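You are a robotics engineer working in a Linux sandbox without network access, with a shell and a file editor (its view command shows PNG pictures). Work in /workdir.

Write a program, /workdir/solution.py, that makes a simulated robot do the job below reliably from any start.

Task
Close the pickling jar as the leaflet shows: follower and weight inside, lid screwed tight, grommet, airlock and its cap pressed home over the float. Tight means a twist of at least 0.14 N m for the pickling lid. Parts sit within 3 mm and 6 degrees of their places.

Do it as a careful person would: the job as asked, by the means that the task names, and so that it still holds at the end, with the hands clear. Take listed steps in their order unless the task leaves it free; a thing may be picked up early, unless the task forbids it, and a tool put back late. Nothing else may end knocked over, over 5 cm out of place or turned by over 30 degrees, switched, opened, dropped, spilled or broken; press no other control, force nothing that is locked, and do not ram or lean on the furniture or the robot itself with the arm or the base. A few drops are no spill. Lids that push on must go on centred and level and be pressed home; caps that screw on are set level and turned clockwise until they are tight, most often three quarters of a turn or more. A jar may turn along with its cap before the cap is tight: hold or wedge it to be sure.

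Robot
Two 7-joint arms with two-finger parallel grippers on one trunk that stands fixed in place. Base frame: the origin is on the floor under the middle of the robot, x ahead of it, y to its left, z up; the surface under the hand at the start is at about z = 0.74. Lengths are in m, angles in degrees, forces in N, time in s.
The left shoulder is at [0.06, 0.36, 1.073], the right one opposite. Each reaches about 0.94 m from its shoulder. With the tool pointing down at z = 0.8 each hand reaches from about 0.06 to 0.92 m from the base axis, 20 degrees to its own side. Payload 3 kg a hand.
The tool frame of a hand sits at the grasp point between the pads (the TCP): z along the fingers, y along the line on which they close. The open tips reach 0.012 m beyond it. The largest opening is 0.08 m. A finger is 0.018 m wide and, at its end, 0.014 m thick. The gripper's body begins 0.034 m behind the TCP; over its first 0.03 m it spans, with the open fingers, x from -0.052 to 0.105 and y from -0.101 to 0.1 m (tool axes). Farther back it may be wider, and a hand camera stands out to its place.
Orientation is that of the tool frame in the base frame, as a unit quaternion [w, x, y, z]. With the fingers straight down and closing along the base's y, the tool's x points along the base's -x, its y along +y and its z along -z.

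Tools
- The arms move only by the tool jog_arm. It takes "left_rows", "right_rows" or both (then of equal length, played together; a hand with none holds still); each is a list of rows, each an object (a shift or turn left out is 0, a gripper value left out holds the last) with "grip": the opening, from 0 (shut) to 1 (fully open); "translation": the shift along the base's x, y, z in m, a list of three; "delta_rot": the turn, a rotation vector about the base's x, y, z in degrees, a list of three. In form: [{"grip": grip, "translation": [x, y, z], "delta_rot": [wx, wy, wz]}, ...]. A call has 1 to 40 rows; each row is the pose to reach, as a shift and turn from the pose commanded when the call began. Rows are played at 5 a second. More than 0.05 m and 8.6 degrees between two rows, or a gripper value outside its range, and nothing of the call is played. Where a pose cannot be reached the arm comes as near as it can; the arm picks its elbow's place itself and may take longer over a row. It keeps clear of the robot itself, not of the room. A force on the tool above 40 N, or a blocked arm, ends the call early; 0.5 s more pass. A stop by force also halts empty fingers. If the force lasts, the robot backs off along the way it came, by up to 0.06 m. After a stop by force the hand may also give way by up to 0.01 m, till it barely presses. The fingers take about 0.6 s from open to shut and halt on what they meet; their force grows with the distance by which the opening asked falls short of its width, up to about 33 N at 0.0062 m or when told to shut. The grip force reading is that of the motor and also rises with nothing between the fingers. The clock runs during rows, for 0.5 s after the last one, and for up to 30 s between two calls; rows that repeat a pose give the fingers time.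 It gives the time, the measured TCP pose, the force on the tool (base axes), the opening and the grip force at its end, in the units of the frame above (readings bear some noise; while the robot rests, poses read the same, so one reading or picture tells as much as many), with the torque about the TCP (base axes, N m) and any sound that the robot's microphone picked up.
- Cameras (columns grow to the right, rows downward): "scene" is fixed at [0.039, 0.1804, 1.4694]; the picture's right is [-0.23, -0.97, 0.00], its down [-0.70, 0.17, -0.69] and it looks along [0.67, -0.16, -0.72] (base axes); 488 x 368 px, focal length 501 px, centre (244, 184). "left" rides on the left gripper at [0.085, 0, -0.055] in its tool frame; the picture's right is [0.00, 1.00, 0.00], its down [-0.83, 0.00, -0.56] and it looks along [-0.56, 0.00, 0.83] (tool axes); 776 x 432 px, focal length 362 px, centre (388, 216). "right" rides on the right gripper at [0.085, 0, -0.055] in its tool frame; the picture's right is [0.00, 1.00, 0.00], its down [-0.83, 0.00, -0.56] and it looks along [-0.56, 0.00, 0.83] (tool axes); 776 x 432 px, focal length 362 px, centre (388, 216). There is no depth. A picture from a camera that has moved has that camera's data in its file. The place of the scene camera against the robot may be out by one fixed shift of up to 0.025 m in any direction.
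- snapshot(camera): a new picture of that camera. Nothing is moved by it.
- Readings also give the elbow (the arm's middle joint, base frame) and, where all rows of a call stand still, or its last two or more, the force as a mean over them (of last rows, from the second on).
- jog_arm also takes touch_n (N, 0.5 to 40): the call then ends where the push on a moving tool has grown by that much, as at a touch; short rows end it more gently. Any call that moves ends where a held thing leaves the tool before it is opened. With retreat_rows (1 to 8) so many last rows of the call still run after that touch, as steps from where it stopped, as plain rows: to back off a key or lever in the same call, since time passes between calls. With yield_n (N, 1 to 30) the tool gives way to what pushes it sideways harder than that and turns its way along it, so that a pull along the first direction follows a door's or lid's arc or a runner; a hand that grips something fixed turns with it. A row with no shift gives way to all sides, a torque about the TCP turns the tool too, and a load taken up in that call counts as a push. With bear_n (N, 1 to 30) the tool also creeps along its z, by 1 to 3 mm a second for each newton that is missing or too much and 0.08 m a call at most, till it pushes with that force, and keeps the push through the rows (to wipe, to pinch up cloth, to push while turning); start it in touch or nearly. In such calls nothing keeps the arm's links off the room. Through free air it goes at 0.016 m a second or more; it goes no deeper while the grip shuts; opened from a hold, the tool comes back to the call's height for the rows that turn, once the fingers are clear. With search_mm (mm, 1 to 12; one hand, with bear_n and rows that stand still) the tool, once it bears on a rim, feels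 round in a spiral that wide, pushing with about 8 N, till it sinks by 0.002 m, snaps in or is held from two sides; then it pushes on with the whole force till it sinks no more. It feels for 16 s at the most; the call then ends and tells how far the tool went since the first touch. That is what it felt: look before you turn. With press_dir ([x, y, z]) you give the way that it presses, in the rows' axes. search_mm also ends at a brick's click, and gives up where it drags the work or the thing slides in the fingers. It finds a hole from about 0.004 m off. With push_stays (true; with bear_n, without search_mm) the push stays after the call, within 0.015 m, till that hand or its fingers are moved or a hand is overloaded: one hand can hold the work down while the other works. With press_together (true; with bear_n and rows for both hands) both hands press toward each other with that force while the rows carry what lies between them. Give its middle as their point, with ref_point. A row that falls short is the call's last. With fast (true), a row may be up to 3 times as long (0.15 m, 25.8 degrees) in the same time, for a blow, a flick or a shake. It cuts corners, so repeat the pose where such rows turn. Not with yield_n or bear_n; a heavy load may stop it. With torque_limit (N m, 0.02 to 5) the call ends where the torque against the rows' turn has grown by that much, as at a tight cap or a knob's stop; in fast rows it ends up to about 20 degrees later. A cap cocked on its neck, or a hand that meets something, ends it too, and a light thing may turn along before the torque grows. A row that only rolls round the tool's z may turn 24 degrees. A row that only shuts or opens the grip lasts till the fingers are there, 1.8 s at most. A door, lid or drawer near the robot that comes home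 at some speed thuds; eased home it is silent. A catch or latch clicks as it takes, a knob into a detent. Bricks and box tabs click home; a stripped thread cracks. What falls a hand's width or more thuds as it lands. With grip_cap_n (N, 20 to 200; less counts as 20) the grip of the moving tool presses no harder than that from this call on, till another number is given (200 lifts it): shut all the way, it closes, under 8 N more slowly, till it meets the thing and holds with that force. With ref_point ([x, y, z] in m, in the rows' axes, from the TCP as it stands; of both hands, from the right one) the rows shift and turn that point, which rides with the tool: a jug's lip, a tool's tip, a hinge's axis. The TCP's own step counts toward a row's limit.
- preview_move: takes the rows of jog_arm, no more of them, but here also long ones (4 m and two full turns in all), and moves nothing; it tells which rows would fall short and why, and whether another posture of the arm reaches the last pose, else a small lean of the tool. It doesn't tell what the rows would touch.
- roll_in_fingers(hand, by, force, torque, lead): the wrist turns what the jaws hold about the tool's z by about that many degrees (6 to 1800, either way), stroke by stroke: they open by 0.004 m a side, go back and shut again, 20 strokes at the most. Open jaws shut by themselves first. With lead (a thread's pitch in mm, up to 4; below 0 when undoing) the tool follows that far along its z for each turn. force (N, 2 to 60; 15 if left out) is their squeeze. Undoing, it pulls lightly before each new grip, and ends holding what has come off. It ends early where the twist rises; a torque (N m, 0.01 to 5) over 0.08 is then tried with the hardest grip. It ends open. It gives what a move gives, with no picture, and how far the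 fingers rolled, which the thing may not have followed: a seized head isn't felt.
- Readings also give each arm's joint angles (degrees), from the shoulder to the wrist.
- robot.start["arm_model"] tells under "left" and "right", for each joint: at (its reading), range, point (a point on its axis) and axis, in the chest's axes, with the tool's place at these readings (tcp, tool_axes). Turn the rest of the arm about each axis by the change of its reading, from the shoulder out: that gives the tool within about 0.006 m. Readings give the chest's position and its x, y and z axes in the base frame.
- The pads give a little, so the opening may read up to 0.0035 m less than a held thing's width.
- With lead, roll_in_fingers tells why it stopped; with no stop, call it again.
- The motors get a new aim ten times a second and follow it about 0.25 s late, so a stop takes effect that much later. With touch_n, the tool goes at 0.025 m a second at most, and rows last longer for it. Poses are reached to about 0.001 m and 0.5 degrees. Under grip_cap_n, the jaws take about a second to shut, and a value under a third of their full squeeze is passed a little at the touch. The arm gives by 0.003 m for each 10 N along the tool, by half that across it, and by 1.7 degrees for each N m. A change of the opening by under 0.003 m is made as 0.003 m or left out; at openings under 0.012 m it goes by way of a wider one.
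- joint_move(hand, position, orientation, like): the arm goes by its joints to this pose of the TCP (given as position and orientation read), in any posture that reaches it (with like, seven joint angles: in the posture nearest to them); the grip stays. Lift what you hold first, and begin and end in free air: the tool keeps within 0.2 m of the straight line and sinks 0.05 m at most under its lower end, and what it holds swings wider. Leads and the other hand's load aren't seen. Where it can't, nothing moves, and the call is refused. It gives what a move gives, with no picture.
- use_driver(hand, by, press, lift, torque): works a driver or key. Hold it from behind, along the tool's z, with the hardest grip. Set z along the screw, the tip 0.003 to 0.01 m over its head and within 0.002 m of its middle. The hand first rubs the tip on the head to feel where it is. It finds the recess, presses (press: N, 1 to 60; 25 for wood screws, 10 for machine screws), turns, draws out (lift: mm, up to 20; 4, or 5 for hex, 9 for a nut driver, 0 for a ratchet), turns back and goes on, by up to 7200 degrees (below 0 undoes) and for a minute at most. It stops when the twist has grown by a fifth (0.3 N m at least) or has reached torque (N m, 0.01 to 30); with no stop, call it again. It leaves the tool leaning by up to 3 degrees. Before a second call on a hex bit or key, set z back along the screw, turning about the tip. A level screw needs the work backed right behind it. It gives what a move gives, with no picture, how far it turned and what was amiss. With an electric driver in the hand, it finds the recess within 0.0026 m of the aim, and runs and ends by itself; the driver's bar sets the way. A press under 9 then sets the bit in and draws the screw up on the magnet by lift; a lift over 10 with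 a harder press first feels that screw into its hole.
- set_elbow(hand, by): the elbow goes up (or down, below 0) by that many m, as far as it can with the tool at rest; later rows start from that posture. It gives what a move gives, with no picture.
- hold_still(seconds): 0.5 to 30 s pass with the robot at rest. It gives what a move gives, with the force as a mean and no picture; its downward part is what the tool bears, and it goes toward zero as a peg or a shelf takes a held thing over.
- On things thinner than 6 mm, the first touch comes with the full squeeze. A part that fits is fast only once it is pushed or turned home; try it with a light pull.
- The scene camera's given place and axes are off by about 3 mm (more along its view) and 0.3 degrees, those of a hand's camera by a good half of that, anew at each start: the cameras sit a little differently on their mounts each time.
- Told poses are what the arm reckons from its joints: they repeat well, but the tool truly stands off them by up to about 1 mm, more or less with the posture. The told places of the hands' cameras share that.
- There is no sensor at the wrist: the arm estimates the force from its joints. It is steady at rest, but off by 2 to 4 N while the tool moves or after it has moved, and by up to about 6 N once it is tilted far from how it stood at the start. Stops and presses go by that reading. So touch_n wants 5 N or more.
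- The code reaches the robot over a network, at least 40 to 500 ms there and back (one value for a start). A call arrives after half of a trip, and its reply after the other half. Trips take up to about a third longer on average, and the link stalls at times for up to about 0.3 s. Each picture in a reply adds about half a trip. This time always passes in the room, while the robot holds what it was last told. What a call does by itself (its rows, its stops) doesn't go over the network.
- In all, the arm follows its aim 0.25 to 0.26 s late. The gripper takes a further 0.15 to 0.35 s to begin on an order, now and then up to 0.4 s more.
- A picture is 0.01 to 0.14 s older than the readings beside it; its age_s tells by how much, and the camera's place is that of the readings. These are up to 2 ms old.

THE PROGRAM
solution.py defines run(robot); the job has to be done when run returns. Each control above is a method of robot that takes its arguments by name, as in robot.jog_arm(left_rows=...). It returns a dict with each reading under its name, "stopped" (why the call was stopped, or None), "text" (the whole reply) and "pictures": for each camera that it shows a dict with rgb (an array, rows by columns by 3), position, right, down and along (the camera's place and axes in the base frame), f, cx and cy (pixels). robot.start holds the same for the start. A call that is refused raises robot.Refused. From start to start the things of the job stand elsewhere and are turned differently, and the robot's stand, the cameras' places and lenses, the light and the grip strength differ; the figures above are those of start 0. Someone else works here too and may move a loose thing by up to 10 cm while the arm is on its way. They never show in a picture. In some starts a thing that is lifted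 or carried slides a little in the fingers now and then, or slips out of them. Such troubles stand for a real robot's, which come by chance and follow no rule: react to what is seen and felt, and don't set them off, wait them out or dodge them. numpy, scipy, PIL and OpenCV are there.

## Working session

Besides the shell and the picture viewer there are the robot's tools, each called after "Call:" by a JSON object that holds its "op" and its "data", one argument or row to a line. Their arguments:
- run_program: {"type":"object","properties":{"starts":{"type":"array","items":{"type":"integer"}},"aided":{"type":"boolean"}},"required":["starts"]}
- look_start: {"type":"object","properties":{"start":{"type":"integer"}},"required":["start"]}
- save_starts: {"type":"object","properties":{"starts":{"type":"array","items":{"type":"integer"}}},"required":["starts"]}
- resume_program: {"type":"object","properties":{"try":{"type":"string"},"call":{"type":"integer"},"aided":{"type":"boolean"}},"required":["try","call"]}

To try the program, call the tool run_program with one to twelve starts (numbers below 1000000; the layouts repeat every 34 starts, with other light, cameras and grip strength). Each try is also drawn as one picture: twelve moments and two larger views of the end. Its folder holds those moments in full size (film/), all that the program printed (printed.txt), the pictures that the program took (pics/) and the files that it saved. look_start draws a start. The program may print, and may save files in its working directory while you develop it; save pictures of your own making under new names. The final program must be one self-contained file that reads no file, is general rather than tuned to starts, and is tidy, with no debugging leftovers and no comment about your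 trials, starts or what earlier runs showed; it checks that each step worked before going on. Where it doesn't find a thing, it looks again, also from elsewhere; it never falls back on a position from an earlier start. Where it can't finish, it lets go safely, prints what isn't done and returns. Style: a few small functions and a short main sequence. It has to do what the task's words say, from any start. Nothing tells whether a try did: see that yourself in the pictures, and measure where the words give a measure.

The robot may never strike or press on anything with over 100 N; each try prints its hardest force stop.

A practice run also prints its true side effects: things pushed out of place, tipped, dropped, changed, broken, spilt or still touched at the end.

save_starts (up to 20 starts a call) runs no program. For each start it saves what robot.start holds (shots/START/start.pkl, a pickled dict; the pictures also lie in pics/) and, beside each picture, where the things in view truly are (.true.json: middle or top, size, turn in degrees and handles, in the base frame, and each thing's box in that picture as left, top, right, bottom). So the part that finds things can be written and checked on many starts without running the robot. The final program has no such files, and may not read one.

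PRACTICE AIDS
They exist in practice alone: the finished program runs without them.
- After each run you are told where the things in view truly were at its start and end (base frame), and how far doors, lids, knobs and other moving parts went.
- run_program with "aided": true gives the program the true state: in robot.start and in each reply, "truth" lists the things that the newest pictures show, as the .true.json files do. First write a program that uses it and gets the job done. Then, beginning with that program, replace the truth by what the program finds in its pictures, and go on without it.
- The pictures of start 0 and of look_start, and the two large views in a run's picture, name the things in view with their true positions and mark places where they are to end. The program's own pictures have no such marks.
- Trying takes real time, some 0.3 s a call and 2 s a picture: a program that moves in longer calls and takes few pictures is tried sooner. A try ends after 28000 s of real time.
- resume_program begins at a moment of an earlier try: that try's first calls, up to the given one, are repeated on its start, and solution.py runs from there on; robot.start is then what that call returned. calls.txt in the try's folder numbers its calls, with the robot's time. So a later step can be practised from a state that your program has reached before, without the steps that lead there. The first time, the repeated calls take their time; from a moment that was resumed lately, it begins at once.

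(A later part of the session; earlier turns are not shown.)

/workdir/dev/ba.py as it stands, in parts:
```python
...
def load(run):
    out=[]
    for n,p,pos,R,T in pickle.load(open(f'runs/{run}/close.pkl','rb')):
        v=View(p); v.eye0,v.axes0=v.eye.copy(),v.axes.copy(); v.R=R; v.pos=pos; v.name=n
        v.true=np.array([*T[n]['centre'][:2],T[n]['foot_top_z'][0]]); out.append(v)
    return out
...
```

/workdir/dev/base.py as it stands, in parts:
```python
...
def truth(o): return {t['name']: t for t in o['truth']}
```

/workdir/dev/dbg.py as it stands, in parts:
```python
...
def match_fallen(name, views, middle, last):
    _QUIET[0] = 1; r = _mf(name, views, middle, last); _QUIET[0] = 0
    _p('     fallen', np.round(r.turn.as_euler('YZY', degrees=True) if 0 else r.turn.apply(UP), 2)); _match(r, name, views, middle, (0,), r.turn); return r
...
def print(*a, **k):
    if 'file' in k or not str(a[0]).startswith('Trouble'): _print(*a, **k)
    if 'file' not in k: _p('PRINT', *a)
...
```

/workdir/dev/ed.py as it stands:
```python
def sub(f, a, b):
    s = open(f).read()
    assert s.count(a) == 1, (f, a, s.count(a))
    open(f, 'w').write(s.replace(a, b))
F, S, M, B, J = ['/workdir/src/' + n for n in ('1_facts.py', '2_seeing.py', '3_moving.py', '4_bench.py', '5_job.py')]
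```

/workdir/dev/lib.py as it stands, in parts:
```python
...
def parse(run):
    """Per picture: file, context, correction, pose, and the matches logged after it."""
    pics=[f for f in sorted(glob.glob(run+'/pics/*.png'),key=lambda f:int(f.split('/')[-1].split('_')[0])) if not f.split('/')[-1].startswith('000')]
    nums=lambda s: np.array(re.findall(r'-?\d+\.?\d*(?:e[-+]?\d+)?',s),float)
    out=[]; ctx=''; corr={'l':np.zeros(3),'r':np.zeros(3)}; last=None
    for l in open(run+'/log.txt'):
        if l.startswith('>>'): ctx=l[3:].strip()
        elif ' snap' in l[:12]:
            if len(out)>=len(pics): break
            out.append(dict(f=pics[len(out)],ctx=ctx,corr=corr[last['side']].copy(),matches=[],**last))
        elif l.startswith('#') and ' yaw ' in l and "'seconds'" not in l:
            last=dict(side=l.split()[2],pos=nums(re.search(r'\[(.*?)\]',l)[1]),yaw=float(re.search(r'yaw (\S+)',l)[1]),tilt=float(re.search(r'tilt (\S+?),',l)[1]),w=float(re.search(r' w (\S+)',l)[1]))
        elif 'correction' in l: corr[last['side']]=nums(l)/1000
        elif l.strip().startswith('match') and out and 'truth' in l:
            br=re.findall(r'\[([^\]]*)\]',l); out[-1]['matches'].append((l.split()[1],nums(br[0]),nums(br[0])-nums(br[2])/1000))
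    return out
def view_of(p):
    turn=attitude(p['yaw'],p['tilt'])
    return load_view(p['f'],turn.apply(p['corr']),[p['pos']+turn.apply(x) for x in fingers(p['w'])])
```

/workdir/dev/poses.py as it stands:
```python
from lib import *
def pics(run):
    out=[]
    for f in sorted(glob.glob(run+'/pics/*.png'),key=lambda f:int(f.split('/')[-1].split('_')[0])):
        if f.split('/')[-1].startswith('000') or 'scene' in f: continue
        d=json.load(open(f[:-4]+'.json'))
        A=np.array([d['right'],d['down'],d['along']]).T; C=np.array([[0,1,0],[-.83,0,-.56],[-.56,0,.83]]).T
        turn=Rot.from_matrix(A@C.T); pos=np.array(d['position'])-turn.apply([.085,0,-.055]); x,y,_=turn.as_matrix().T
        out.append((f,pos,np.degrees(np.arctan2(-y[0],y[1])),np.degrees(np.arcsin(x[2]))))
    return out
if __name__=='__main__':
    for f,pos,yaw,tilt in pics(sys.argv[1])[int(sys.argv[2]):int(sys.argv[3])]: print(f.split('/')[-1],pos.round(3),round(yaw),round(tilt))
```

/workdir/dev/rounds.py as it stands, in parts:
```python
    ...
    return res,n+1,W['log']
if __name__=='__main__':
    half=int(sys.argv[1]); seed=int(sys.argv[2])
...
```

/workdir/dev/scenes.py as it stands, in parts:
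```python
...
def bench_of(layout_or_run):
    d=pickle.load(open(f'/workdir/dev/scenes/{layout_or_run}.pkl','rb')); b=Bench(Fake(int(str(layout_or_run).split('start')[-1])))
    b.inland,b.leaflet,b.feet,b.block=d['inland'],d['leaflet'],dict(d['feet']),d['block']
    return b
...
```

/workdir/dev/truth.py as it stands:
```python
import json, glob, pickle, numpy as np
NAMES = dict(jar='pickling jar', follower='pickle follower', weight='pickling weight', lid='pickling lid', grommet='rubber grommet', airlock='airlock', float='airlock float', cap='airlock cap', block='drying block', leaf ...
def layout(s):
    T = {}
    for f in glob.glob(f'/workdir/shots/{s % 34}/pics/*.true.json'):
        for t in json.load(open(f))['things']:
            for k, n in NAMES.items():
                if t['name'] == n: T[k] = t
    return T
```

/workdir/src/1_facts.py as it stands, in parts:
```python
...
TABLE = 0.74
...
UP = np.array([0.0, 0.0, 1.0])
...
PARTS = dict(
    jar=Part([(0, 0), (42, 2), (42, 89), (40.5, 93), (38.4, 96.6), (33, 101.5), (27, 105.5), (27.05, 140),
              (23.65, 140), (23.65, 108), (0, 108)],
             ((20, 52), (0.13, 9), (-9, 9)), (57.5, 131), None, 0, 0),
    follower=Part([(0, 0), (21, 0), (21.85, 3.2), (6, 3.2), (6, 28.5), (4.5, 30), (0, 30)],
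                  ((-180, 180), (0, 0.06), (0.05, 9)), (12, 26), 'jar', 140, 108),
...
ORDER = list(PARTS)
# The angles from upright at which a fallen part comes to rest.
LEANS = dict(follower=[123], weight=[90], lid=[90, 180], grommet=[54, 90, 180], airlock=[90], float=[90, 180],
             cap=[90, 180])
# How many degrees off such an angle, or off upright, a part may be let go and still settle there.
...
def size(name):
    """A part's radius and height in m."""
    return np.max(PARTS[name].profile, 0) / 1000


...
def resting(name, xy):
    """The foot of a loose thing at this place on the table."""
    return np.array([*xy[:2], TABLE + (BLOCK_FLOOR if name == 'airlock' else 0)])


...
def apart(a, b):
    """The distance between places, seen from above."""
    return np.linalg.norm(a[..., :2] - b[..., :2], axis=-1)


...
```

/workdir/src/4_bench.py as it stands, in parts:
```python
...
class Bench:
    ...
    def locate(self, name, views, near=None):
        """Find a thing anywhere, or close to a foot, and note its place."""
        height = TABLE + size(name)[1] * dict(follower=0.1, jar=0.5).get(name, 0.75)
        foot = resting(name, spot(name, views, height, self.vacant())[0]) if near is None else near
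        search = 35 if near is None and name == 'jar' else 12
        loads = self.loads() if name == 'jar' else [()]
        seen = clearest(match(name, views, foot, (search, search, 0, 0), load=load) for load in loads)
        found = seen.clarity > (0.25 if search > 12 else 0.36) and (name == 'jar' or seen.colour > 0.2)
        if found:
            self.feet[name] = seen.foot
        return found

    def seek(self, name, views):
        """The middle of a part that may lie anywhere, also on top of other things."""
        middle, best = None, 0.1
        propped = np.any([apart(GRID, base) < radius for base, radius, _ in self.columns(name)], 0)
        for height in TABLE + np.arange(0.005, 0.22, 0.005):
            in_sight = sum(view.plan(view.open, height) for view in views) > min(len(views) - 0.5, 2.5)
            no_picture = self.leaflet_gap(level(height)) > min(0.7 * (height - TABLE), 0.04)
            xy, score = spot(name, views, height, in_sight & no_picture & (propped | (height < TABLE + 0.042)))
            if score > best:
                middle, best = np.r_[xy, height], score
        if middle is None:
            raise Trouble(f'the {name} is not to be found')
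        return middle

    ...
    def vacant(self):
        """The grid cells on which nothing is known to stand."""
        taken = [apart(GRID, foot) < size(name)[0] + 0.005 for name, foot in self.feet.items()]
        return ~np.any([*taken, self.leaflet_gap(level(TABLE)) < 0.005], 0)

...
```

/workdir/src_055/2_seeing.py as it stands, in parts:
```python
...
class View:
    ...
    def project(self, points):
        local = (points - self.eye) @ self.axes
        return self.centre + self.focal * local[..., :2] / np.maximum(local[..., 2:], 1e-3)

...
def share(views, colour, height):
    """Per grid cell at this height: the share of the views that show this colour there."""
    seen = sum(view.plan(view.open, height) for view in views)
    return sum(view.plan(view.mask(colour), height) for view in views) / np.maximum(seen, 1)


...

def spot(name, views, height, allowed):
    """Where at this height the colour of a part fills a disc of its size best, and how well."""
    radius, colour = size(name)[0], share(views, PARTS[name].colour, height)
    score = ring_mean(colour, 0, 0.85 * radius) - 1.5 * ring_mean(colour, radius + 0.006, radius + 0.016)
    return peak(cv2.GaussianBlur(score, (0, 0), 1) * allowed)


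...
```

```bash
cd /workdir; for s in 12 3 8; do echo "=========== $s"; grep -n -E '====|PRINT|REFUSED|>> (stand_up|put_back|shift|inspect|take|set_down)|fallen|heard|thud' runs/057_start$s/log.txt | awk '/====/{p=1} p' | cut -c1-260 | head -24; done
```

```text
=========== 12
93:==== CASE follower
94:>> take follower gap 34 left yaw -45 tilt -20
109:>> set_down
114:#66 150.8 l [0.405, 0.1443, 0.9975] yaw -121.9 tilt 59.8,-0.2 F [2.2, -1.6, -1.5] Tz 0.08 w 0.0065 g 0.0 E [-0.02, 0.22, 1.36] J [-29, -29, 81, 145, -32, 63, -55] {'touch_n': 15} heard: thud stopped in row 2 (left hand): the held thing left the tool; the c
116:==== FAILED follower the follower slipped out of the fingers {'name': 'pickle follower', 'centre': [0.529, 0.324, 0.634], 'size': [0.044, 0.044, 0.03], 'yaw': -35.0, 'tilt': 88, 'foot_top_z': [0.608, 0.66]}
118:#67 153.2 l [0.4033, 0.1448, 0.9986] yaw -122.0 tilt 59.7,-0.1 F [2.5, -0.4, -1.5] Tz 0.07 w 0.0199 g 0.0 E [-0.03, 0.22, 1.35] J [-29, -29, 80, 145, -32, 63, -56] {'grip_cap_n': 200} heard: thud, thud
160:>> inspect follower
186:     fallen [0. 0. 1.]
217:PRINT Trouble with the follower: the follower is not to be seen
262:>> inspect follower
288:     fallen [0. 0. 1.]
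291:PRINT Trouble with the follower: the follower is not to be found
336:>> inspect follower
362:     fallen [-0.22 -0.81 -0.54]
365:PRINT Trouble with the follower: the follower is not to be found
410:>> inspect follower
436:     fallen [0. 0. 1.]
439:PRINT Trouble with the follower: the follower is not to be found
484:>> inspect follower
510:     fallen [-0.81  0.22 -0.54]
513:PRINT Trouble with the follower: the follower is not to be found
558:>> inspect follower
584:     fallen [-0.81  0.22 -0.54]
587:PRINT Trouble with the follower: the follower is not to be found
=========== 3
438:==== CASE grommet
439:>> take grommet gap 23 left yaw -75 tilt -20
453:>> set_down
470:==== TIPPED {'name': 'rubber grommet', 'centre': [0.485, 0.078, 0.752], 'size': [0.026, 0.026, 0.018], 'yaw': 146.0, 'tilt': 90, 'foot_top_z': [0.735, 0.769]}
494:>> inspect grommet
520:     fallen [-0.5  -0.87  0.  ]
522:>> stand_up grommet
533:>> put_back
534:>> set_down
537:#363 809.6 l [0.4673, 0.0982, 1.0985] yaw -75.1 tilt 7.7,0.4 F [2.2, 1.9, -1.8] Tz 0.0 w 0.0215 g 0.1 E [0.08, 0.34, 1.4] J [29, -9, 5, 124, -5, 71, -39] SWING heard: thud stopped (left hand): the held thing left the tool; the commanded pose is now the mea
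539:==== FAILED grommet the grommet slipped out of the fingers {'name': 'rubber grommet', 'centre': [0.023, 0.285, 0.338], 'size': [0.026, 0.026, 0.018], 'yaw': 68.0, 'tilt': 105, 'foot_top_z': [0.32, 0.355]}
541:#364 811.1 l [0.4668, 0.0978, 1.0986] yaw -75.3 tilt 7.7,0.4 F [1.7, 1.8, -1.5] Tz 0.07 w 0.0355 g 0.1 E [0.08, 0.34, 1.4] J [29, -9, 6, 124, -5, 71, -39] {'grip_cap_n': 200} heard: thud, thud, thud
576:>> inspect grommet
585:     fallen [-0.81  0.    0.59]
616:PRINT Trouble with the grommet: the grommet is not to be seen
656:>> inspect grommet
660:     fallen [-0.78 -0.21  0.59]
663:PRINT Trouble with the grommet: the grommet is not to be found
700:>> inspect grommet
704:     fallen [0.   0.81 0.59]
707:PRINT Trouble with the grommet: the grommet is not to be found
744:>> inspect grommet
753:     fallen [-0.81  0.    0.59]
756:PRINT Trouble with the grommet: the grommet is not to be found
=========== 8
530:==== CASE airlock
531:>> take airlock gap 28 right yaw 23 tilt -20
545:>> set_down
561:==== TIPPED {'name': 'airlock', 'centre': [0.518, 0.047, 0.757], 'size': [0.034, 0.034, 0.066], 'yaw': -137.0, 'tilt': 90, 'foot_top_z': [0.733, 0.781]}
599:>> inspect airlock
626:     fallen [ 0.71 -0.71  0.  ]
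628:>> stand_up airlock
640:>> put_back
641:>> set_down
643:#449 876.8 l [0.4653, 0.0839, 1.094] yaw -42.9 tilt 19.9,-0.0 F [0.9, 0.1, -2.0] Tz -0.06 w 0.0277 g 0.1 E [0.13, 0.31, 1.39] J [31, 2, 4, 111, -3, 88, -7]  heard: thud stopped in row 3 (left hand): the held thing left the tool; the commanded pose is now t
645:==== FAILED airlock the airlock slipped out of the fingers {'name': 'airlock', 'centre': [0.313, 0.225, 0.748], 'size': [0.034, 0.034, 0.066], 'yaw': -173.0, 'tilt': 148, 'foot_top_z': [0.707, 0.788]}
647:#450 878.0 l [0.4652, 0.0838, 1.094] yaw -42.9 tilt 19.9,-0.0 F [0.8, 0.2, -2.1] Tz -0.04 w 0.0417 g 0.1 E [0.13, 0.31, 1.39] J [31, 2, 4, 111, -3, 88, -7] {'grip_cap_n': 200} heard: thud
680:>> inspect airlock
707:     fallen [-0.97 -0.26  0.  ]
734:PRINT Trouble with the airlock: the airlock is not to be seen
771:>> inspect airlock
798:     fallen [0. 0. 1.]
801:PRINT Trouble with the airlock: the airlock is not to be found
839:>> inspect airlock
866:     fallen [-0. -1.  0.]
869:PRINT Trouble with the airlock: the airlock is not to be found
907:>> inspect airlock
934:     fallen [0.97 0.26 0.  ]
937:PRINT Trouble with the airlock: the airlock is not to be found
```

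```bash
cd /workdir; for s in 29 21 16; do echo "=========== $s"; grep -n -E '====|PRINT|REFUSED|>> (stand_up|put_back|shift|inspect|take|set_down)|fallen|heard|thud' runs/057_start$s/log.txt | awk '/====/{p=1} p' | cut -c1-230 | head -60; done
```

```text
=========== 29
541:==== CASE airlock
542:>> take airlock gap 28 right yaw 35 tilt -20
556:>> set_down
572:==== TIPPED {'name': 'airlock', 'centre': [0.584, -0.186, 0.757], 'size': [0.034, 0.034, 0.066], 'yaw': -133.0, 'tilt': 90, 'foot_top_z': [0.733, 0.781]}
610:>> inspect airlock
637:     fallen [-0.71  0.71  0.  ]
639:>> stand_up airlock
650:>> put_back
651:>> set_down
701:>> inspect airlock
728:     fallen [0. 0. 1.]
730:==== RESULT airlock {'name': 'airlock', 'centre': [0.576, -0.169, 0.757], 'size': [0.034, 0.034, 0.066], 'yaw': -70.0, 'tilt': 90, 'foot_top_z': [0.733, 0.781]}
737:>> take airlock gap 55 right yaw 20 tilt 0
746:PRINT Trouble with the airlock: the airlock is not where it was
784:>> inspect airlock
811:     fallen [0. 0. 1.]
818:>> take airlock gap 38 right yaw 20 tilt 0
827:PRINT Trouble with the airlock: the airlock is not where it was
865:>> inspect airlock
892:     fallen [0. 0. 1.]
899:>> take airlock gap 41 right yaw 20 tilt 0
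908:PRINT Trouble with the airlock: the airlock is not where it was
946:>> inspect airlock
973:     fallen [0.97 0.26 0.  ]
975:>> stand_up airlock
986:>> put_back
987:>> set_down
1023:>> inspect airlock
1050:     fallen [0. 0. 1.]
1057:>> take airlock gap 28 right yaw 35 tilt 0
1106:PRINT Trouble with the airlock: the airlock is not to be seen
1143:>> inspect airlock
1163:     fallen [0. 0. 1.]
1253:PRINT Trouble with the airlock: the airlock is not to be seen
1290:>> inspect airlock
1310:     fallen [0. 0. 1.]
1434:PRINT Trouble with the airlock: the airlock is not to be seen
1471:>> inspect airlock
1491:     fallen [0. 0. 1.]
1513:PRINT Trouble with the airlock: the airlock is not to be seen
1550:>> inspect airlock
1570:     fallen [0. 0. 1.]
1592:PRINT Trouble with the airlock: the airlock is not to be seen
1629:>> inspect airlock
1649:     fallen [0. 0. 1.]
1671:PRINT Trouble with the airlock: the airlock is not to be seen
1708:>> inspect airlock
1728:     fallen [0. 0. 1.]
1750:PRINT Trouble with the airlock: the airlock is not to be seen
1756:PRINT done ['jar', 'follower', 'weight', 'lid', 'grommet']
=========== 21
360:==== CASE grommet
361:>> take grommet gap 25 left yaw -28 tilt -20
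375:>> set_down
392:==== TIPPED {'name': 'rubber grommet', 'centre': [0.666, -0.021, 0.75], 'size': [0.026, 0.026, 0.018], 'yaw': -161.0, 'tilt': 54, 'foot_top_z': [0.731, 0.769]}
416:>> inspect grommet
442:     fallen [-0.4  -0.7   0.59]
444:>> stand_up grommet
455:>> put_back
456:>> set_down
493:>> inspect grommet
520:     fallen [0. 0. 1.]
522:==== RESULT grommet {'name': 'rubber grommet', 'centre': [0.645, -0.037, 0.749], 'size': [0.026, 0.026, 0.018], 'yaw': -156.0, 'tilt': 0, 'foot_top_z': [0.74, 0.758]}
529:>> take grommet gap 39 left yaw -34 tilt 0
589:#408 884.7 l [0.7239, 0.1326, 0.912] yaw -108.7 tilt 0.1,-0.3 F [-0.4, -0.6, 2.3] Tz 0.07 w 0.0 g 26.8 E [0.31, 0.3, 1.27] J [9, 37, 12, 89, -9, 55, -85]  heard: snap
606:==== CASE airlock
607:>> take airlock gap 28 left yaw -45 tilt -20
621:>> set_down
637:==== TIPPED {'name': 'airlock', 'centre': [0.675, -0.02, 0.757], 'size': [0.034, 0.034, 0.066], 'yaw': 138.0, 'tilt': 90, 'foot_top_z': [0.736, 0.778]}
674:>> inspect airlock
701:     fallen [0.71 0.71 0.  ]
703:>> stand_up airlock
715:>> put_back
716:>> set_down
765:>> inspect airlock
792:     fallen [0.71 0.71 0.  ]
794:>> stand_up airlock
806:>> put_back
807:>> set_down
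842:>> inspect airlock
868:     fallen [0. 0. 1.]
870:==== RESULT airlock {'name': 'airlock', 'centre': [0.465, -0.041, 0.793], 'size': [0.034, 0.034, 0.066], 'yaw': -160.0, 'tilt': 180, 'foot_top_z': [0.76, 0.826]}
877:>> take airlock gap 28 left yaw -45 tilt 0
926:PRINT Trouble with the airlock: the airlock is not to be seen
962:>> inspect airlock
981:     fallen [0. 0. 1.]
1071:PRINT Trouble with the airlock: the airlock is not to be seen
1107:>> inspect airlock
1126:     fallen [0. 0. 1.]
1148:PRINT Trouble with the airlock: the airlock is not to be seen
1184:>> inspect airlock
1203:     fallen [0. 0. 1.]
1225:PRINT Trouble with the airlock: the airlock is not to be seen
1261:>> inspect airlock
1280:     fallen [0. 0. 1.]
1302:PRINT Trouble with the airlock: the airlock is not to be seen
1338:>> inspect airlock
1357:     fallen [0. 0. 1.]
1379:PRINT Trouble with the airlock: the airlock is not to be seen
1415:>> inspect airlock
1434:     fallen [0. 0. 1.]
1456:PRINT Trouble with the airlock: the airlock is not to be seen
1492:>> inspect airlock
1511:     fallen [0. 0. 1.]
1533:PRINT Trouble with the airlock: the airlock is not to be seen
1569:>> inspect airlock
1588:     fallen [0. 0. 1.]
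1610:PRINT Trouble with the airlock: the airlock is not to be seen
1646:>> inspect airlock
1665:     fallen [0. 0. 1.]
1687:PRINT Trouble with the airlock: the airlock is not to be seen
=========== 16
93:==== CASE follower
94:>> take follower gap 23 right yaw 16 tilt -20
103:==== FAILED follower the follower is not where it was {'name': 'pickle follower', 'centre': [0.818, -0.198, 0.755], 'size': [0.044, 0.044, 0.03], 'yaw': -58.0, 'tilt': 0, 'foot_top_z': [0.74, 0.77]}
131:>> inspect follower
158:     fallen [0. 0. 1.]
170:>> take follower gap 10 right yaw 3 tilt 0
227:>> take weight gap 15 left yaw -23 tilt 0
284:>> take lid gap 49 left yaw -24 tilt 0
444:>> take grommet gap 8 left yaw -212 tilt 0
505:#316 698.9 l [0.5458, -0.0721, 0.9121] yaw -131.6 tilt -0.0,0.1 F [-0.8, -1.2, 0.3] Tz -0.02 w 0.0 g 29.0 E [0.24, 0.23, 1.31] J [33, 28, 9, 104, -6, 48, -86]  heard: snap
532:>> take airlock gap 28 left yaw -55 tilt 0
594:#370 796.5 l [0.5461, -0.0713, 0.9622] yaw -131.7 tilt -0.2,0.3 F [-0.3, -0.6, 1.3] Tz -0.11 w 0.0201 g 0.0 E [0.24, 0.25, 1.33] J [22, 25, 22, 102, -11, 54, -83]  heard: snap
610:==== CASE float
611:>> take float gap 30 left yaw -11 tilt -20
625:>> set_down
628:#393 845.8 l [0.4279, 0.0697, 1.1141] yaw -42.1 tilt -4.0,-0.3 F [2.2, -0.5, -0.4] Tz -0.11 w 0.0102 g 0.0 E [0.07, 0.4, 1.4] J [59, -19, -19, 132, -7, 62, 2] SWING heard: thud stopped (left hand): the held thing left the tool
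630:==== FAILED float the float slipped out of the fingers {'name': 'airlock float', 'centre': [0.435, 0.076, 0.756], 'size': [0.02, 0.02, 0.03], 'yaw': -137.0, 'tilt': 89, 'foot_top_z': [0.745, 0.767]}
650:>> inspect float
677:     fallen [-0.5   0.87 -0.  ]
679:>> stand_up float
691:>> put_back
692:>> set_down
697:#451 1014.7 l [0.6569, 0.1138, 0.9268] yaw -148.5 tilt 57.3,-0.1 F [4.0, 0.4, 4.8] Tz -0.03 w 0.0139 g 0.0 E [0.19, 0.18, 1.31] J [67, 30, -41, 117, -72, 34, -53] {'touch_n': 15} heard: thud stopped in row 6 (left hand): the h
727:PRINT Trouble with the float: the float is not to be seen
748:>> inspect float
774:     fallen [0.87 0.5  0.  ]
776:>> stand_up float
787:>> put_back
788:>> set_down
822:>> inspect float
848:     fallen [0. 0. 1.]
859:>> take float gap 66 left yaw -22 tilt 0
906:==== JAR 0.04211999907579374 left -140.58744553609563 80
907:>> shift jar gap 42 left yaw -141 tilt 80
908:>> take jar gap 42 left yaw -141 tilt 80
925:>> set_down
935:==== JAR MOVED to [ 0.51 -0.05  0.74] {'name': 'pickling jar', 'centre': [0.51, -0.05, 0.81], 'size': [0.084, 0.084, 0.14], 'yaw': 6.0, 'tilt': 0, 'foot_top_z': [0.74, 0.88]}
946:>> take cap gap 45 left yaw -54 tilt 0
1006:#664 1517.2 l [0.5102, -0.0499, 0.9657] yaw -132.0 tilt -0.1,-0.2 F [-0.8, -1.4, 0.8] Tz 0.08 w 0.0 g 31.5 E [0.19, 0.25, 1.35] J [38, 17, 5, 112, -2, 51, -89]  heard: snap
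1028:PRINT done ['jar', 'follower', 'weight', 'lid', 'grommet', 'airlock', 'float', 'cap']
```

```bash
cd /workdir; sed -n 701,730p runs/057_start29/log.txt | cut -c1-250; echo; sed -n 765,793p runs/057_start21/log.txt | grep -v '^#' | cut -c1-250;  sed -n 842,870p runs/057_start21/log.txt | grep -v '^#' | cut -c1-250; cat dev/fl4.py | head -50; grep -l 'inspect airlock' runs/*/log.txt; cat dev/mont.py
```

```text
>> inspect airlock
     seek airlock x7 [ 0.555 -0.176  0.76 ] truth {'name': 'airlock', 'centre': [0.576, -0.169, 0.757], 'size': [0.034, 0.034, 0.066], 'yaw': -70.0, 'tilt': 90, 'foot_top_z': [0.733, 0.781]}
>> look_round airlock
#496 1127.0 l [0.2497, 0.4201, 1.3033] yaw 0.1 tilt -0.0,0.2 F [-0.6, 0.6, 0.3] Tz -0.16 w 0.0799 g 0.1 E [-0.16, 0.29, 1.31] J [-17, -58, 0, 130, 0, 109, -17] SWING
#497 1130.5 r [0.5554, -0.1757, 1.0923] yaw -78.3 tilt -0.2,-0.0 F [-1.6, -1.0, 2.6] Tz 0.02 w 0.0465 g 0.1 E [0.11, -0.33, 1.39] J [8, -4, 12, 120, 1, 64, 98] SWING
#498 1131.8 r [0.5549, -0.1762, 1.0306] yaw -78.9 tilt 0.3,-0.1 F [-1.8, -0.6, 1.9] Tz 0.03 w 0.0495 g 0.0 E [0.13, -0.33, 1.39] J [8, -1, 12, 126, 0, 55, 99] 
#499 1139.0 r [0.5548, -0.1757, 0.8677] yaw -78.8 tilt -0.2,0.1 F [-2.5, -0.1, 2.6] Tz 0.0 w 0.0495 g 0.0 E [0.22, -0.32, 1.36] J [10, 16, 10, 132, -6, 32, 103] {'touch_n': 15}
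#501 snap 
#502 1142.3 r [0.5548, -0.1756, 1.0299] yaw -78.9 tilt -0.2,0.1 F [-1.2, -0.7, -0.5] Tz -0.07 w 0.0495 g 0.0 E [0.13, -0.33, 1.39] J [9, -1, 12, 126, 0, 55, 99] 
#503 1143.6 r [0.4987, -0.1972, 1.0941] yaw -78.8 tilt -0.2,0.1 F [-0.3, 0.5, 1.2] Tz -0.11 w 0.0495 g 0.1 E [0.05, -0.35, 1.4] J [9, -15, 11, 132, 3, 63, 97] 
#504 1146.7 r [0.5552, -0.1765, 1.0927] yaw 17.4 tilt -0.0,0.0 F [-3.0, -0.3, 1.6] Tz 0.05 w 0.0495 g 0.1 E [0.11, -0.34, 1.39] J [15, -4, 5, 120, 0, 64, 3] SWING
#505 1148.0 r [0.555, -0.1757, 1.0308] yaw 17.2 tilt -0.0,0.0 F [-2.3, 0.3, 2.0] Tz 0.01 w 0.0495 g 0.0 E [0.13, -0.33, 1.39] J [15, -1, 5, 126, 0, 55, 3] 
#506 1155.2 r [0.5546, -0.1757, 0.8673] yaw 17.2 tilt -0.0,0.0 F [-1.6, 0.9, 2.7] Tz 0.1 w 0.0495 g 0.0 E [0.22, -0.3, 1.36] J [20, 16, 1, 132, 0, 32, 3] {'touch_n': 15}
#508 snap 
#509 1158.6 r [0.5544, -0.1756, 1.03] yaw 17.2 tilt -0.0,0.0 F [-2.2, 0.2, 0.1] Tz 0.05 w 0.0495 g 0.0 E [0.13, -0.33, 1.39] J [19, -1, 1, 126, 0, 55, 3] 
#510 1159.8 r [0.499, -0.1966, 1.0946] yaw 17.2 tilt -0.1,-0.0 F [-1.2, 0.4, -0.6] Tz -0.04 w 0.0495 g 0.1 E [0.06, -0.36, 1.4] J [19, -15, 1, 131, 0, 63, 3] 
#511 1163.0 r [0.5553, -0.1759, 1.093] yaw 113.4 tilt -0.0,0.2 F [-2.9, -0.6, 1.1] Tz 0.03 w 0.0495 g 0.1 E [0.12, -0.34, 1.39] J [25, -4, -5, 120, 0, 64, -93] SWING
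#512 1164.2 r [0.5545, -0.1757, 1.0297] yaw 113.3 tilt -0.1,-0.2 F [-1.6, -0.1, 2.8] Tz -0.1 w 0.0495 g 0.1 E [0.13, -0.33, 1.39] J [25, -1, -4, 126, 0, 55, -93] 
#513 1171.4 r [0.5552, -0.1763, 0.8679] yaw 113.3 tilt -0.1,-0.2 F [-1.9, -0.5, 2.9] Tz 0.07 w 0.0495 g 0.0 E [0.21, -0.3, 1.36] J [20, 16, 0, 132, 0, 32, -93] {'touch_n': 15}
#515 snap 
#516 1174.8 r [0.5547, -0.1765, 1.0306] yaw 113.3 tilt -0.0,0.2 F [-1.3, -1.0, 0.1] Tz -0.07 w 0.0495 g 0.0 E [0.13, -0.33, 1.39] J [20, -1, 1, 126, 0, 55, -93] 
#517 1176.2 r [0.4992, -0.1973, 1.0946] yaw 113.3 tilt -0.0,0.2 F [-1.1, 0.0, 0.7] Tz 0.14 w 0.0495 g 0.1 E [0.06, -0.36, 1.4] J [19, -14, 1, 131, 0, 64, -93] 
#518 1179.4 r [0.5552, -0.1758, 1.0928] yaw -150.8 tilt -0.2,-0.2 F [-2.6, 0.5, 2.4] Tz -0.07 w 0.0495 g 0.1 E [0.12, -0.34, 1.39] J [26, -4, -6, 120, 0, 64, -188] SWING
#519 1180.7 r [0.5549, -0.1758, 1.0302] yaw -150.5 tilt 0.1,0.4 F [-2.0, -0.3, 2.5] Tz 0.09 w 0.0495 g 0.0 E [0.13, -0.33, 1.39] J [26, -1, -5, 126, -1, 55, -189] 
#520 1187.9 r [0.5548, -0.1763, 0.8676] yaw -150.5 tilt 0.3,-0.1 F [-1.4, 0.0, 4.4] Tz 0.1 w 0.0495 g 0.0 E [0.21, -0.3, 1.36] J [24, 16, -4, 132, 2, 32, -191] {'touch_n': 15}
#522 snap 
     seek airlock x4 [ 0.555 -0.179  0.755] truth {'name': 'airlock', 'centre': [0.576, -0.169, 0.757], 'size': [0.034, 0.034, 0.066], 'yaw': -70.0, 'tilt': 90, 'foot_top_z': [0.733, 0.781]}
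     fallen [0. 0. 1.]
     match airlock x4 s0 [ 0.558  -0.1755  0.6981] d [  3.    3.5 -56.9] lean 0.0 clar 0.25 col 0.57 | truth err [-18.   -6.5 -25.9] tilt 90
==== RESULT airlock {'name': 'airlock', 'centre': [0.576, -0.169, 0.757], 'size': [0.034, 0.034, 0.066], 'yaw': -70.0, 'tilt': 90, 'foot_top_z': [0.733, 0.781]}

>> inspect airlock
     seek airlock x7 [ 0.63  -0.044  0.76 ] truth {'name': 'airlock', 'centre': [0.645, -0.035, 0.756], 'size': [0.034, 0.034, 0.066], 'yaw': 128.0, 'tilt': 90, 'foot_top_z': [0.736, 0.777]}
>> look_round airlock
     seek airlock x4 [ 0.63  -0.047  0.76 ] truth {'name': 'airlock', 'centre': [0.645, -0.035, 0.756], 'size': [0.034, 0.034, 0.066], 'yaw': 128.0, 'tilt': 90, 'foot_top_z': [0.736, 0.777]}
     fallen [0.71 0.71 0.  ]
     match airlock x4 s0 [ 0.6107 -0.0696  0.7559] d [  4.1  -2.3 -29.6] lean 0.0 clar 0.48 col 0.76 | truth err [-11.  -11.3  -0.1] tilt 90
>> inspect airlock
     seek airlock x4 [ 0.465 -0.041  0.8  ] truth {'name': 'airlock', 'centre': [0.465, -0.041, 0.793], 'size': [0.034, 0.034, 0.066], 'yaw': -160.0, 'tilt': 180, 'foot_top_z': [0.76, 0.826]}
>> look_round airlock
     seek airlock x4 [ 0.465 -0.041  0.805] truth {'name': 'airlock', 'centre': [0.465, -0.041, 0.793], 'size': [0.034, 0.034, 0.066], 'yaw': -160.0, 'tilt': 180, 'foot_top_z': [0.76, 0.826]}
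     fallen [0. 0. 1.]
     match airlock x4 s0 [ 0.4647 -0.0406  0.742 ] d [ -0.3   0.4 -63. ] lean 0.0 clar 0.83 col 0.76 | truth err [ -0.3   0.4 -18. ] tilt 180
==== RESULT airlock {'name': 'airlock', 'centre': [0.465, -0.041, 0.793], 'size': [0.034, 0.034, 0.066], 'yaw': -160.0, 'tilt': 180, 'foot_top_z': [0.76, 0.826]}
from poses import *
run='/workdir/runs/055_start216'
P={int(f.split('/')[-1].split('_')[0]):(f,pos,yaw,tilt) for f,pos,yaw,tilt in pics(run)}
def V(k,w=0.036):
    f,pos,yaw,tilt=P[k]; return load_view(f,hidden=[pos+attitude(yaw,tilt).apply(x) for x in fingers(w)])
rows=[]
for ks,held,mid in [((485,492,499,507),526,(0.4,-0.131,0.755)),((556,564,571,578),596,(0.684,-0.125,0.75)),((626,633,641,648),666,(0.684,-0.131,0.75)),((695,703,710,717),735,(0.684,-0.131,0.75))]:
    views=[V(k) for k in ks]; mid=np.array(mid)
    r=match_fallen('float',views,mid,UP); a=r.turn.apply(UP); top=r.foot+0.03*a
    print(ks,a.round(2),r.foot.round(4),round(r.clarity,2),round(brightness(views,top,a),2),round(brightness(views,r.foot,-a),2),flush=True)
    row=[]
    for k,v in zip(ks+(held,),views+[V(held)]):
        c=v.project(mid if k!=held else P[k][1]).astype(int); im=cv2.imread(P[k][0])
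        im=cv2.copyMakeBorder(im,120,120,120,120,cv2.BORDER_CONSTANT); h=60 if k!=held else 110
        row.append(cv2.resize(im[c[1]+120-h:c[1]+120+h,c[0]+120-h:c[0]+120+h],(220,220),interpolation=cv2.INTER_CUBIC))
    rows.append(np.hstack(row))
cv2.imwrite('/workdir/v/fl4.png',np.vstack(rows))
runs/057_start21/log.txt
runs/057_start29/log.txt
runs/057_start8/log.txt
import sys, cv2, numpy as np
# usage: mont.py out cols scale files...
out, cols, sc = sys.argv[1], int(sys.argv[2]), float(sys.argv[3])
ims=[]
for f in sys.argv[4:]:
    im=cv2.imread(f)
    if im.shape[1]==776: im=im[::-1,::-1][:,138:638]
    im=cv2.resize(im,(int(500*sc),int(432*sc)),interpolation=cv2.INTER_CUBIC if sc>1 else cv2.INTER_AREA).copy()
    cv2.putText(im,f.split('/')[-1][:-4],(3,im.shape[0]-5),0,0.5,(0,255,255),1); ims.append(im)
while len(ims)%cols: ims.append(ims[0]*0)
cv2.imwrite(out,np.vstack([np.hstack(ims[i:i+cols]) for i in range(0,len(ims),cols)]))
```

```bash
cd /workdir/dev; cat > falls.py <<'E'
"""Collect every close look at a possibly fallen part from the logs: views, seek result and truth."""
from lib import *
import ast
def cases(run):
    pics=[f for f in sorted(glob.glob(run+'/pics/*.png'),key=lambda f:int(f.split('/')[-1].split('_')[0])) if not f.split('/')[-1].startswith('000')]
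    P=parse(run); n=0; out=[]; cur=None
    for l in open(run+'/log.txt'):
        if ' snap' in l[:12] and l.startswith('#'):
            if cur is not None and n<len(P): cur['pics'].append(P[n])
            n+=1
        elif l.startswith('>> look_round'): cur=dict(run=run,name=l.split()[2],pics=[])
        elif cur is not None and l.strip().startswith('seek'):
            cur['middle']=np.array(re.findall(r'-?\d+\.?\d*',re.search(r'\[(.*?)\]',l)[1]),float); cur['truth']=ast.literal_eval(l.split('truth',1)[1].strip())
        elif cur is not None and l.strip().startswith('fallen'):
            cur['axis']=np.array(re.findall(r'-?\d+\.?\d*',l),float); out.append(cur); cur=None
    return out
def sheet(cs,out,h=75):
    rows=[]
    for i,c in enumerate(cs):
        row=[]
        for p in c['pics'][:4]:
            v=view_of(p); at=v.project(np.array(c['truth']['centre'])).astype(int); im=cv2.copyMakeBorder(cv2.imread(p['f']),300,300,300,300,cv2.BORDER_CONSTANT)
            row.append(cv2.resize(im[at[1]+300-h:at[1]+300+h,at[0]+300-h:at[0]+300+h],(240,240),interpolation=cv2.INTER_CUBIC))
        row+=[np.zeros((240,240,3),np.uint8)]*(4-len(row)); r=np.hstack(row); cv2.putText(r,str(i),(3,18),0,0.6,(0,255,255),2); rows.append(r)
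    if len(rows)%2: rows.append(rows[0]*0)
    cv2.imwrite(out,np.vstack([np.hstack(rows[i:i+2]) for i in range(0,len(rows),2)]))
if __name__=='__main__':
    cs=[c for r in ('057_start29','057_start21','057_start8') for c in cases('/workdir/runs/'+r) if c['name']=='airlock' and c['truth'] and apart(np.array(c['truth']['centre']),c['middle'])<0.04]
    keep=[]
    for c in cs:
        if sum(k['truth']['centre']==c['truth']['centre'] for k in keep)<(2 if c['truth']['tilt']==90 else 1): keep.append(c)
    pickle.dump(keep,open('/tmp/air.pkl','wb'))
    for i,c in enumerate(keep): print(i,c['run'][-7:],len(c['pics']),c['middle'],c['truth']['centre'],c['truth']['tilt'],c['axis'])
    sheet(keep,'/workdir/v/air.png')
E
python3 falls.py
```

```text
0 start29 4 [ 0.591 -0.194  0.76 ] [0.584, -0.186, 0.757] 90 [-0.71  0.71  0.  ]
1 start29 4 [ 0.555 -0.179  0.755] [0.576, -0.169, 0.757] 90 [0. 0. 1.]
2 start29 4 [ 0.594 -0.164  0.755] [0.576, -0.169, 0.757] 90 [0. 0. 1.]
3 start29 4 [ 0.519 -0.047  0.79 ] [0.519, -0.041, 0.793] 180 [0. 0. 1.]
4 start29 4 [ 0.708 -0.107  0.935] [0.709, -0.108, 0.916] 180 [0. 0. 1.]
5 start29 4 [ 0.708 -0.107  0.935] [0.708, -0.108, 0.916] 180 [0. 0. 1.]
6 start21 4 [ 0.66  -0.035  0.76 ] [0.675, -0.02, 0.757] 90 [0.71 0.71 0.  ]
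7 start21 4 [ 0.63  -0.047  0.76 ] [0.645, -0.035, 0.756] 90 [0.71 0.71 0.  ]
8 start21 4 [ 0.465 -0.041  0.805] [0.465, -0.041, 0.793] 180 [0. 0. 1.]
9 start21 4 [0.726 0.133 0.93 ] [0.725, 0.133, 0.917] 180 [0. 0. 1.]
10 start21 4 [0.723 0.133 0.93 ] [0.724, 0.132, 0.917] 180 [0. 0. 1.]
11 _start8 4 [0.504 0.061 0.76 ] [0.518, 0.047, 0.757] 90 [ 0.71 -0.71  0.  ]
```

View /workdir/v/air.png

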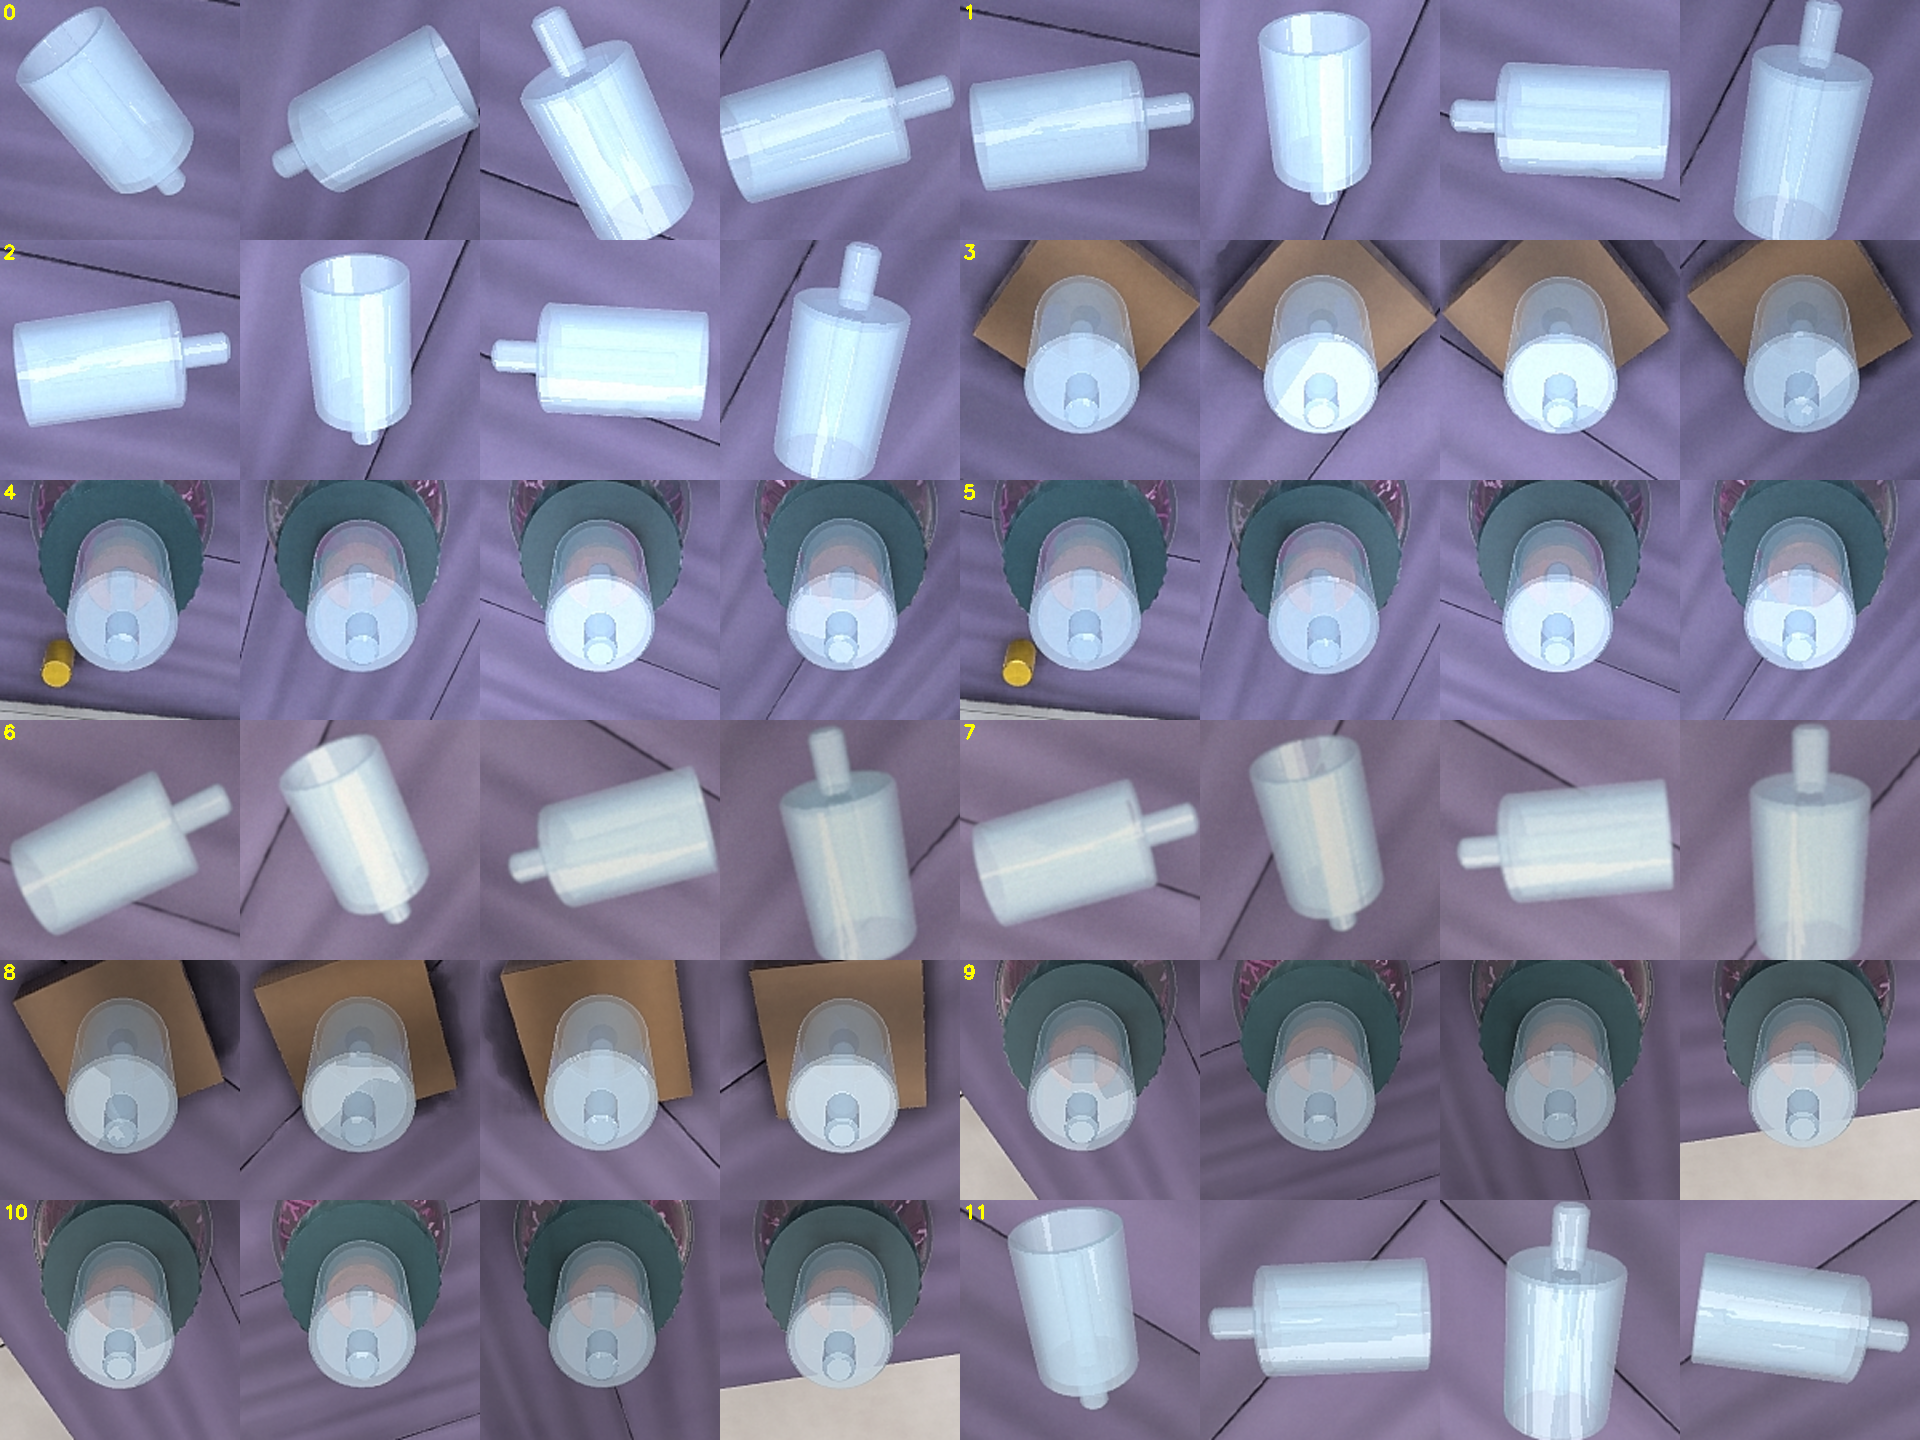

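```bash
cd /workdir; PYTHONPATH=dev python3 - <<'E'
from ed import *
sub(S,'''def spot(name, views, height, allowed):
    """Where at this height the colour of a part fills a disc of its size best, and how well."""
    radius, colour = size(name)[0], share(views, PARTS[name].colour, height)
''','''def spot(name, views, height, radius, allowed):
    """Where at this height the colour of a part fills a disc of this radius best, and how well."""
    colour = share(views, PARTS[name].colour, height)
''')
sub(B,"spot(name, views, height, self.vacant())[0]) if near is None else near","spot(name, views, height, size(name)[0], self.vacant())[0]) if near is None else near")
sub(B,"""            xy, score = spot(name, views, height, in_sight & no_picture & (propped | (height < TABLE + 0.042)))
""","""            allowed = in_sight & no_picture & (propped | (height < TABLE + 0.042))
            xy, score = spot(name, views, height, max(size(name) * [1, 0.45]), allowed)
""")
sub(F,"grommet=[54, 90, 180], airlock=[90], float=[90, 180],\n             cap=[90, 180])","grommet=[54, 90, 180], airlock=[90, 180],\n             float=[90, 180], cap=[90, 180])")
E
cd dev; cat > t_air.py <<'E'
from falls import *
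from scenes import bench_of
def test(c):
    s=int(c['run'].split('start')[-1]); b=bench_of(s%34); name=c['name']; t=np.array(c['truth']['centre'])
    if t[2]>0.84: b.feet['jar']=resting('jar',t); b.stack=ORDER[:ORDER.index(name)]
    views=[view_of(p) for p in c['pics']]; t0=time.time(); mid=b.seek(name,views); r=match_fallen(name,views,mid,UP); a=r.turn.apply(UP)
    err=(r.foot+a*size(name)[1]/2-t)*1000
    print(c['run'][-12:],name,'tilt',c['truth']['tilt'],'seek old',np.round((c['middle']-t)*1000),'new',np.round((mid-t)*1000),'axis',c['axis'],a.round(2),'err',err.round(1),f'clar {r.clarity:.2f} col {r.colour:.2f} {time.time()-t0:.0f}s',flush=True)
if __name__=='__main__':
    for c in pickle.load(open(sys.argv[1],'rb'))[int(sys.argv[2])::2]: test(c)
E
export OMP_NUM_THREADS=1 OPENBLAS_NUM_THREADS=1; (python3 t_air.py /tmp/air.pkl 0 > /tmp/a0.txt 2>&1 & python3 t_air.py /tmp/air.pkl 1 > /tmp/a1.txt 2>&1; wait); cat /tmp/a0.txt /tmp/a1.txt
```

```text
/057_start29 airlock tilt 90 seek old [ 7. -8.  3.] new [-5.  4.  3.] axis [-0.71  0.71  0.  ] [-0.71  0.71  0.  ] err [ 0.2  0.3 -0.1] clar 1.05 col 0.71 34s
/057_start29 airlock tilt 90 seek old [18.  5. -2.] new [-6. -1.  8.] axis [0. 0. 1.] [-0.97 -0.26  0.  ] err [ 0.4  0.8 -0.6] clar 0.71 col 0.39 33s
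/057_start29 airlock tilt 180 seek old [-1.  1. 19.] new [ 2.  1. -1.] axis [0. 0. 1.] [ 0.  0. -1.] err [ 0.3  0.1 -0.9] clar 1.16 col 0.56 24s
/057_start21 airlock tilt 90 seek old [-15. -15.   3.] new [-3. -6.  3.] axis [0.71 0.71 0.  ] [-0.71 -0.71  0.  ] err [0.7 0.7 2.6] clar 0.59 col 0.78 28s
/057_start21 airlock tilt 180 seek old [ 0.  0. 12.] new [ 0.  0. -3.] axis [0. 0. 1.] [ 0.  0. -1.] err [-0.3  0.5 -1.3] clar 1.19 col 0.76 23s
/057_start21 airlock tilt 180 seek old [-1.  1. 13.] new [-1.  1. -2.] axis [0. 0. 1.] [ 0.  0. -1.] err [ 0.3  0.3 -1.9] clar 1.15 col 0.70 20s
/057_start29 airlock tilt 90 seek old [-21. -10.  -2.] new [-6. -4.  3.] axis [0. 0. 1.] [-0.97 -0.26  0.  ] err [ 0.8  0.3 -0.7] clar 0.70 col 0.61 32s
/057_start29 airlock tilt 180 seek old [ 0. -6. -3.] new [ 0. -3. -3.] axis [0. 0. 1.] [ 0.  0. -1.] err [ 0.2  0.3 -1.1] clar 1.18 col 0.56 26s
/057_start29 airlock tilt 180 seek old [ 0.  1. 19.] new [ 0.  1. -1.] axis [0. 0. 1.] [ 0.  0. -1.] err [ 0.7  0.5 -0.6] clar 1.19 col 0.52 24s
/057_start21 airlock tilt 90 seek old [-15. -12.   4.] new [-3. -3.  4.] axis [0.71 0.71 0.  ] [-0.87 -0.5   0.  ] err [1.  0.7 1.9] clar 0.47 col 0.77 30s
/057_start21 airlock tilt 180 seek old [ 1.  0. 13.] new [-2.  0. -2.] axis [0. 0. 1.] [ 0.  0. -1.] err [-0.5 -0.1 -1.9] clar 1.12 col 0.71 21s
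s/057_start8 airlock tilt 90 seek old [-14.  14.   3.] new [-5.  5.  3.] axis [ 0.71 -0.71  0.  ] [-0.71  0.71  0.  ] err [-0.1 -0.9 -0.2] clar 1.00 col 0.86 32s
```

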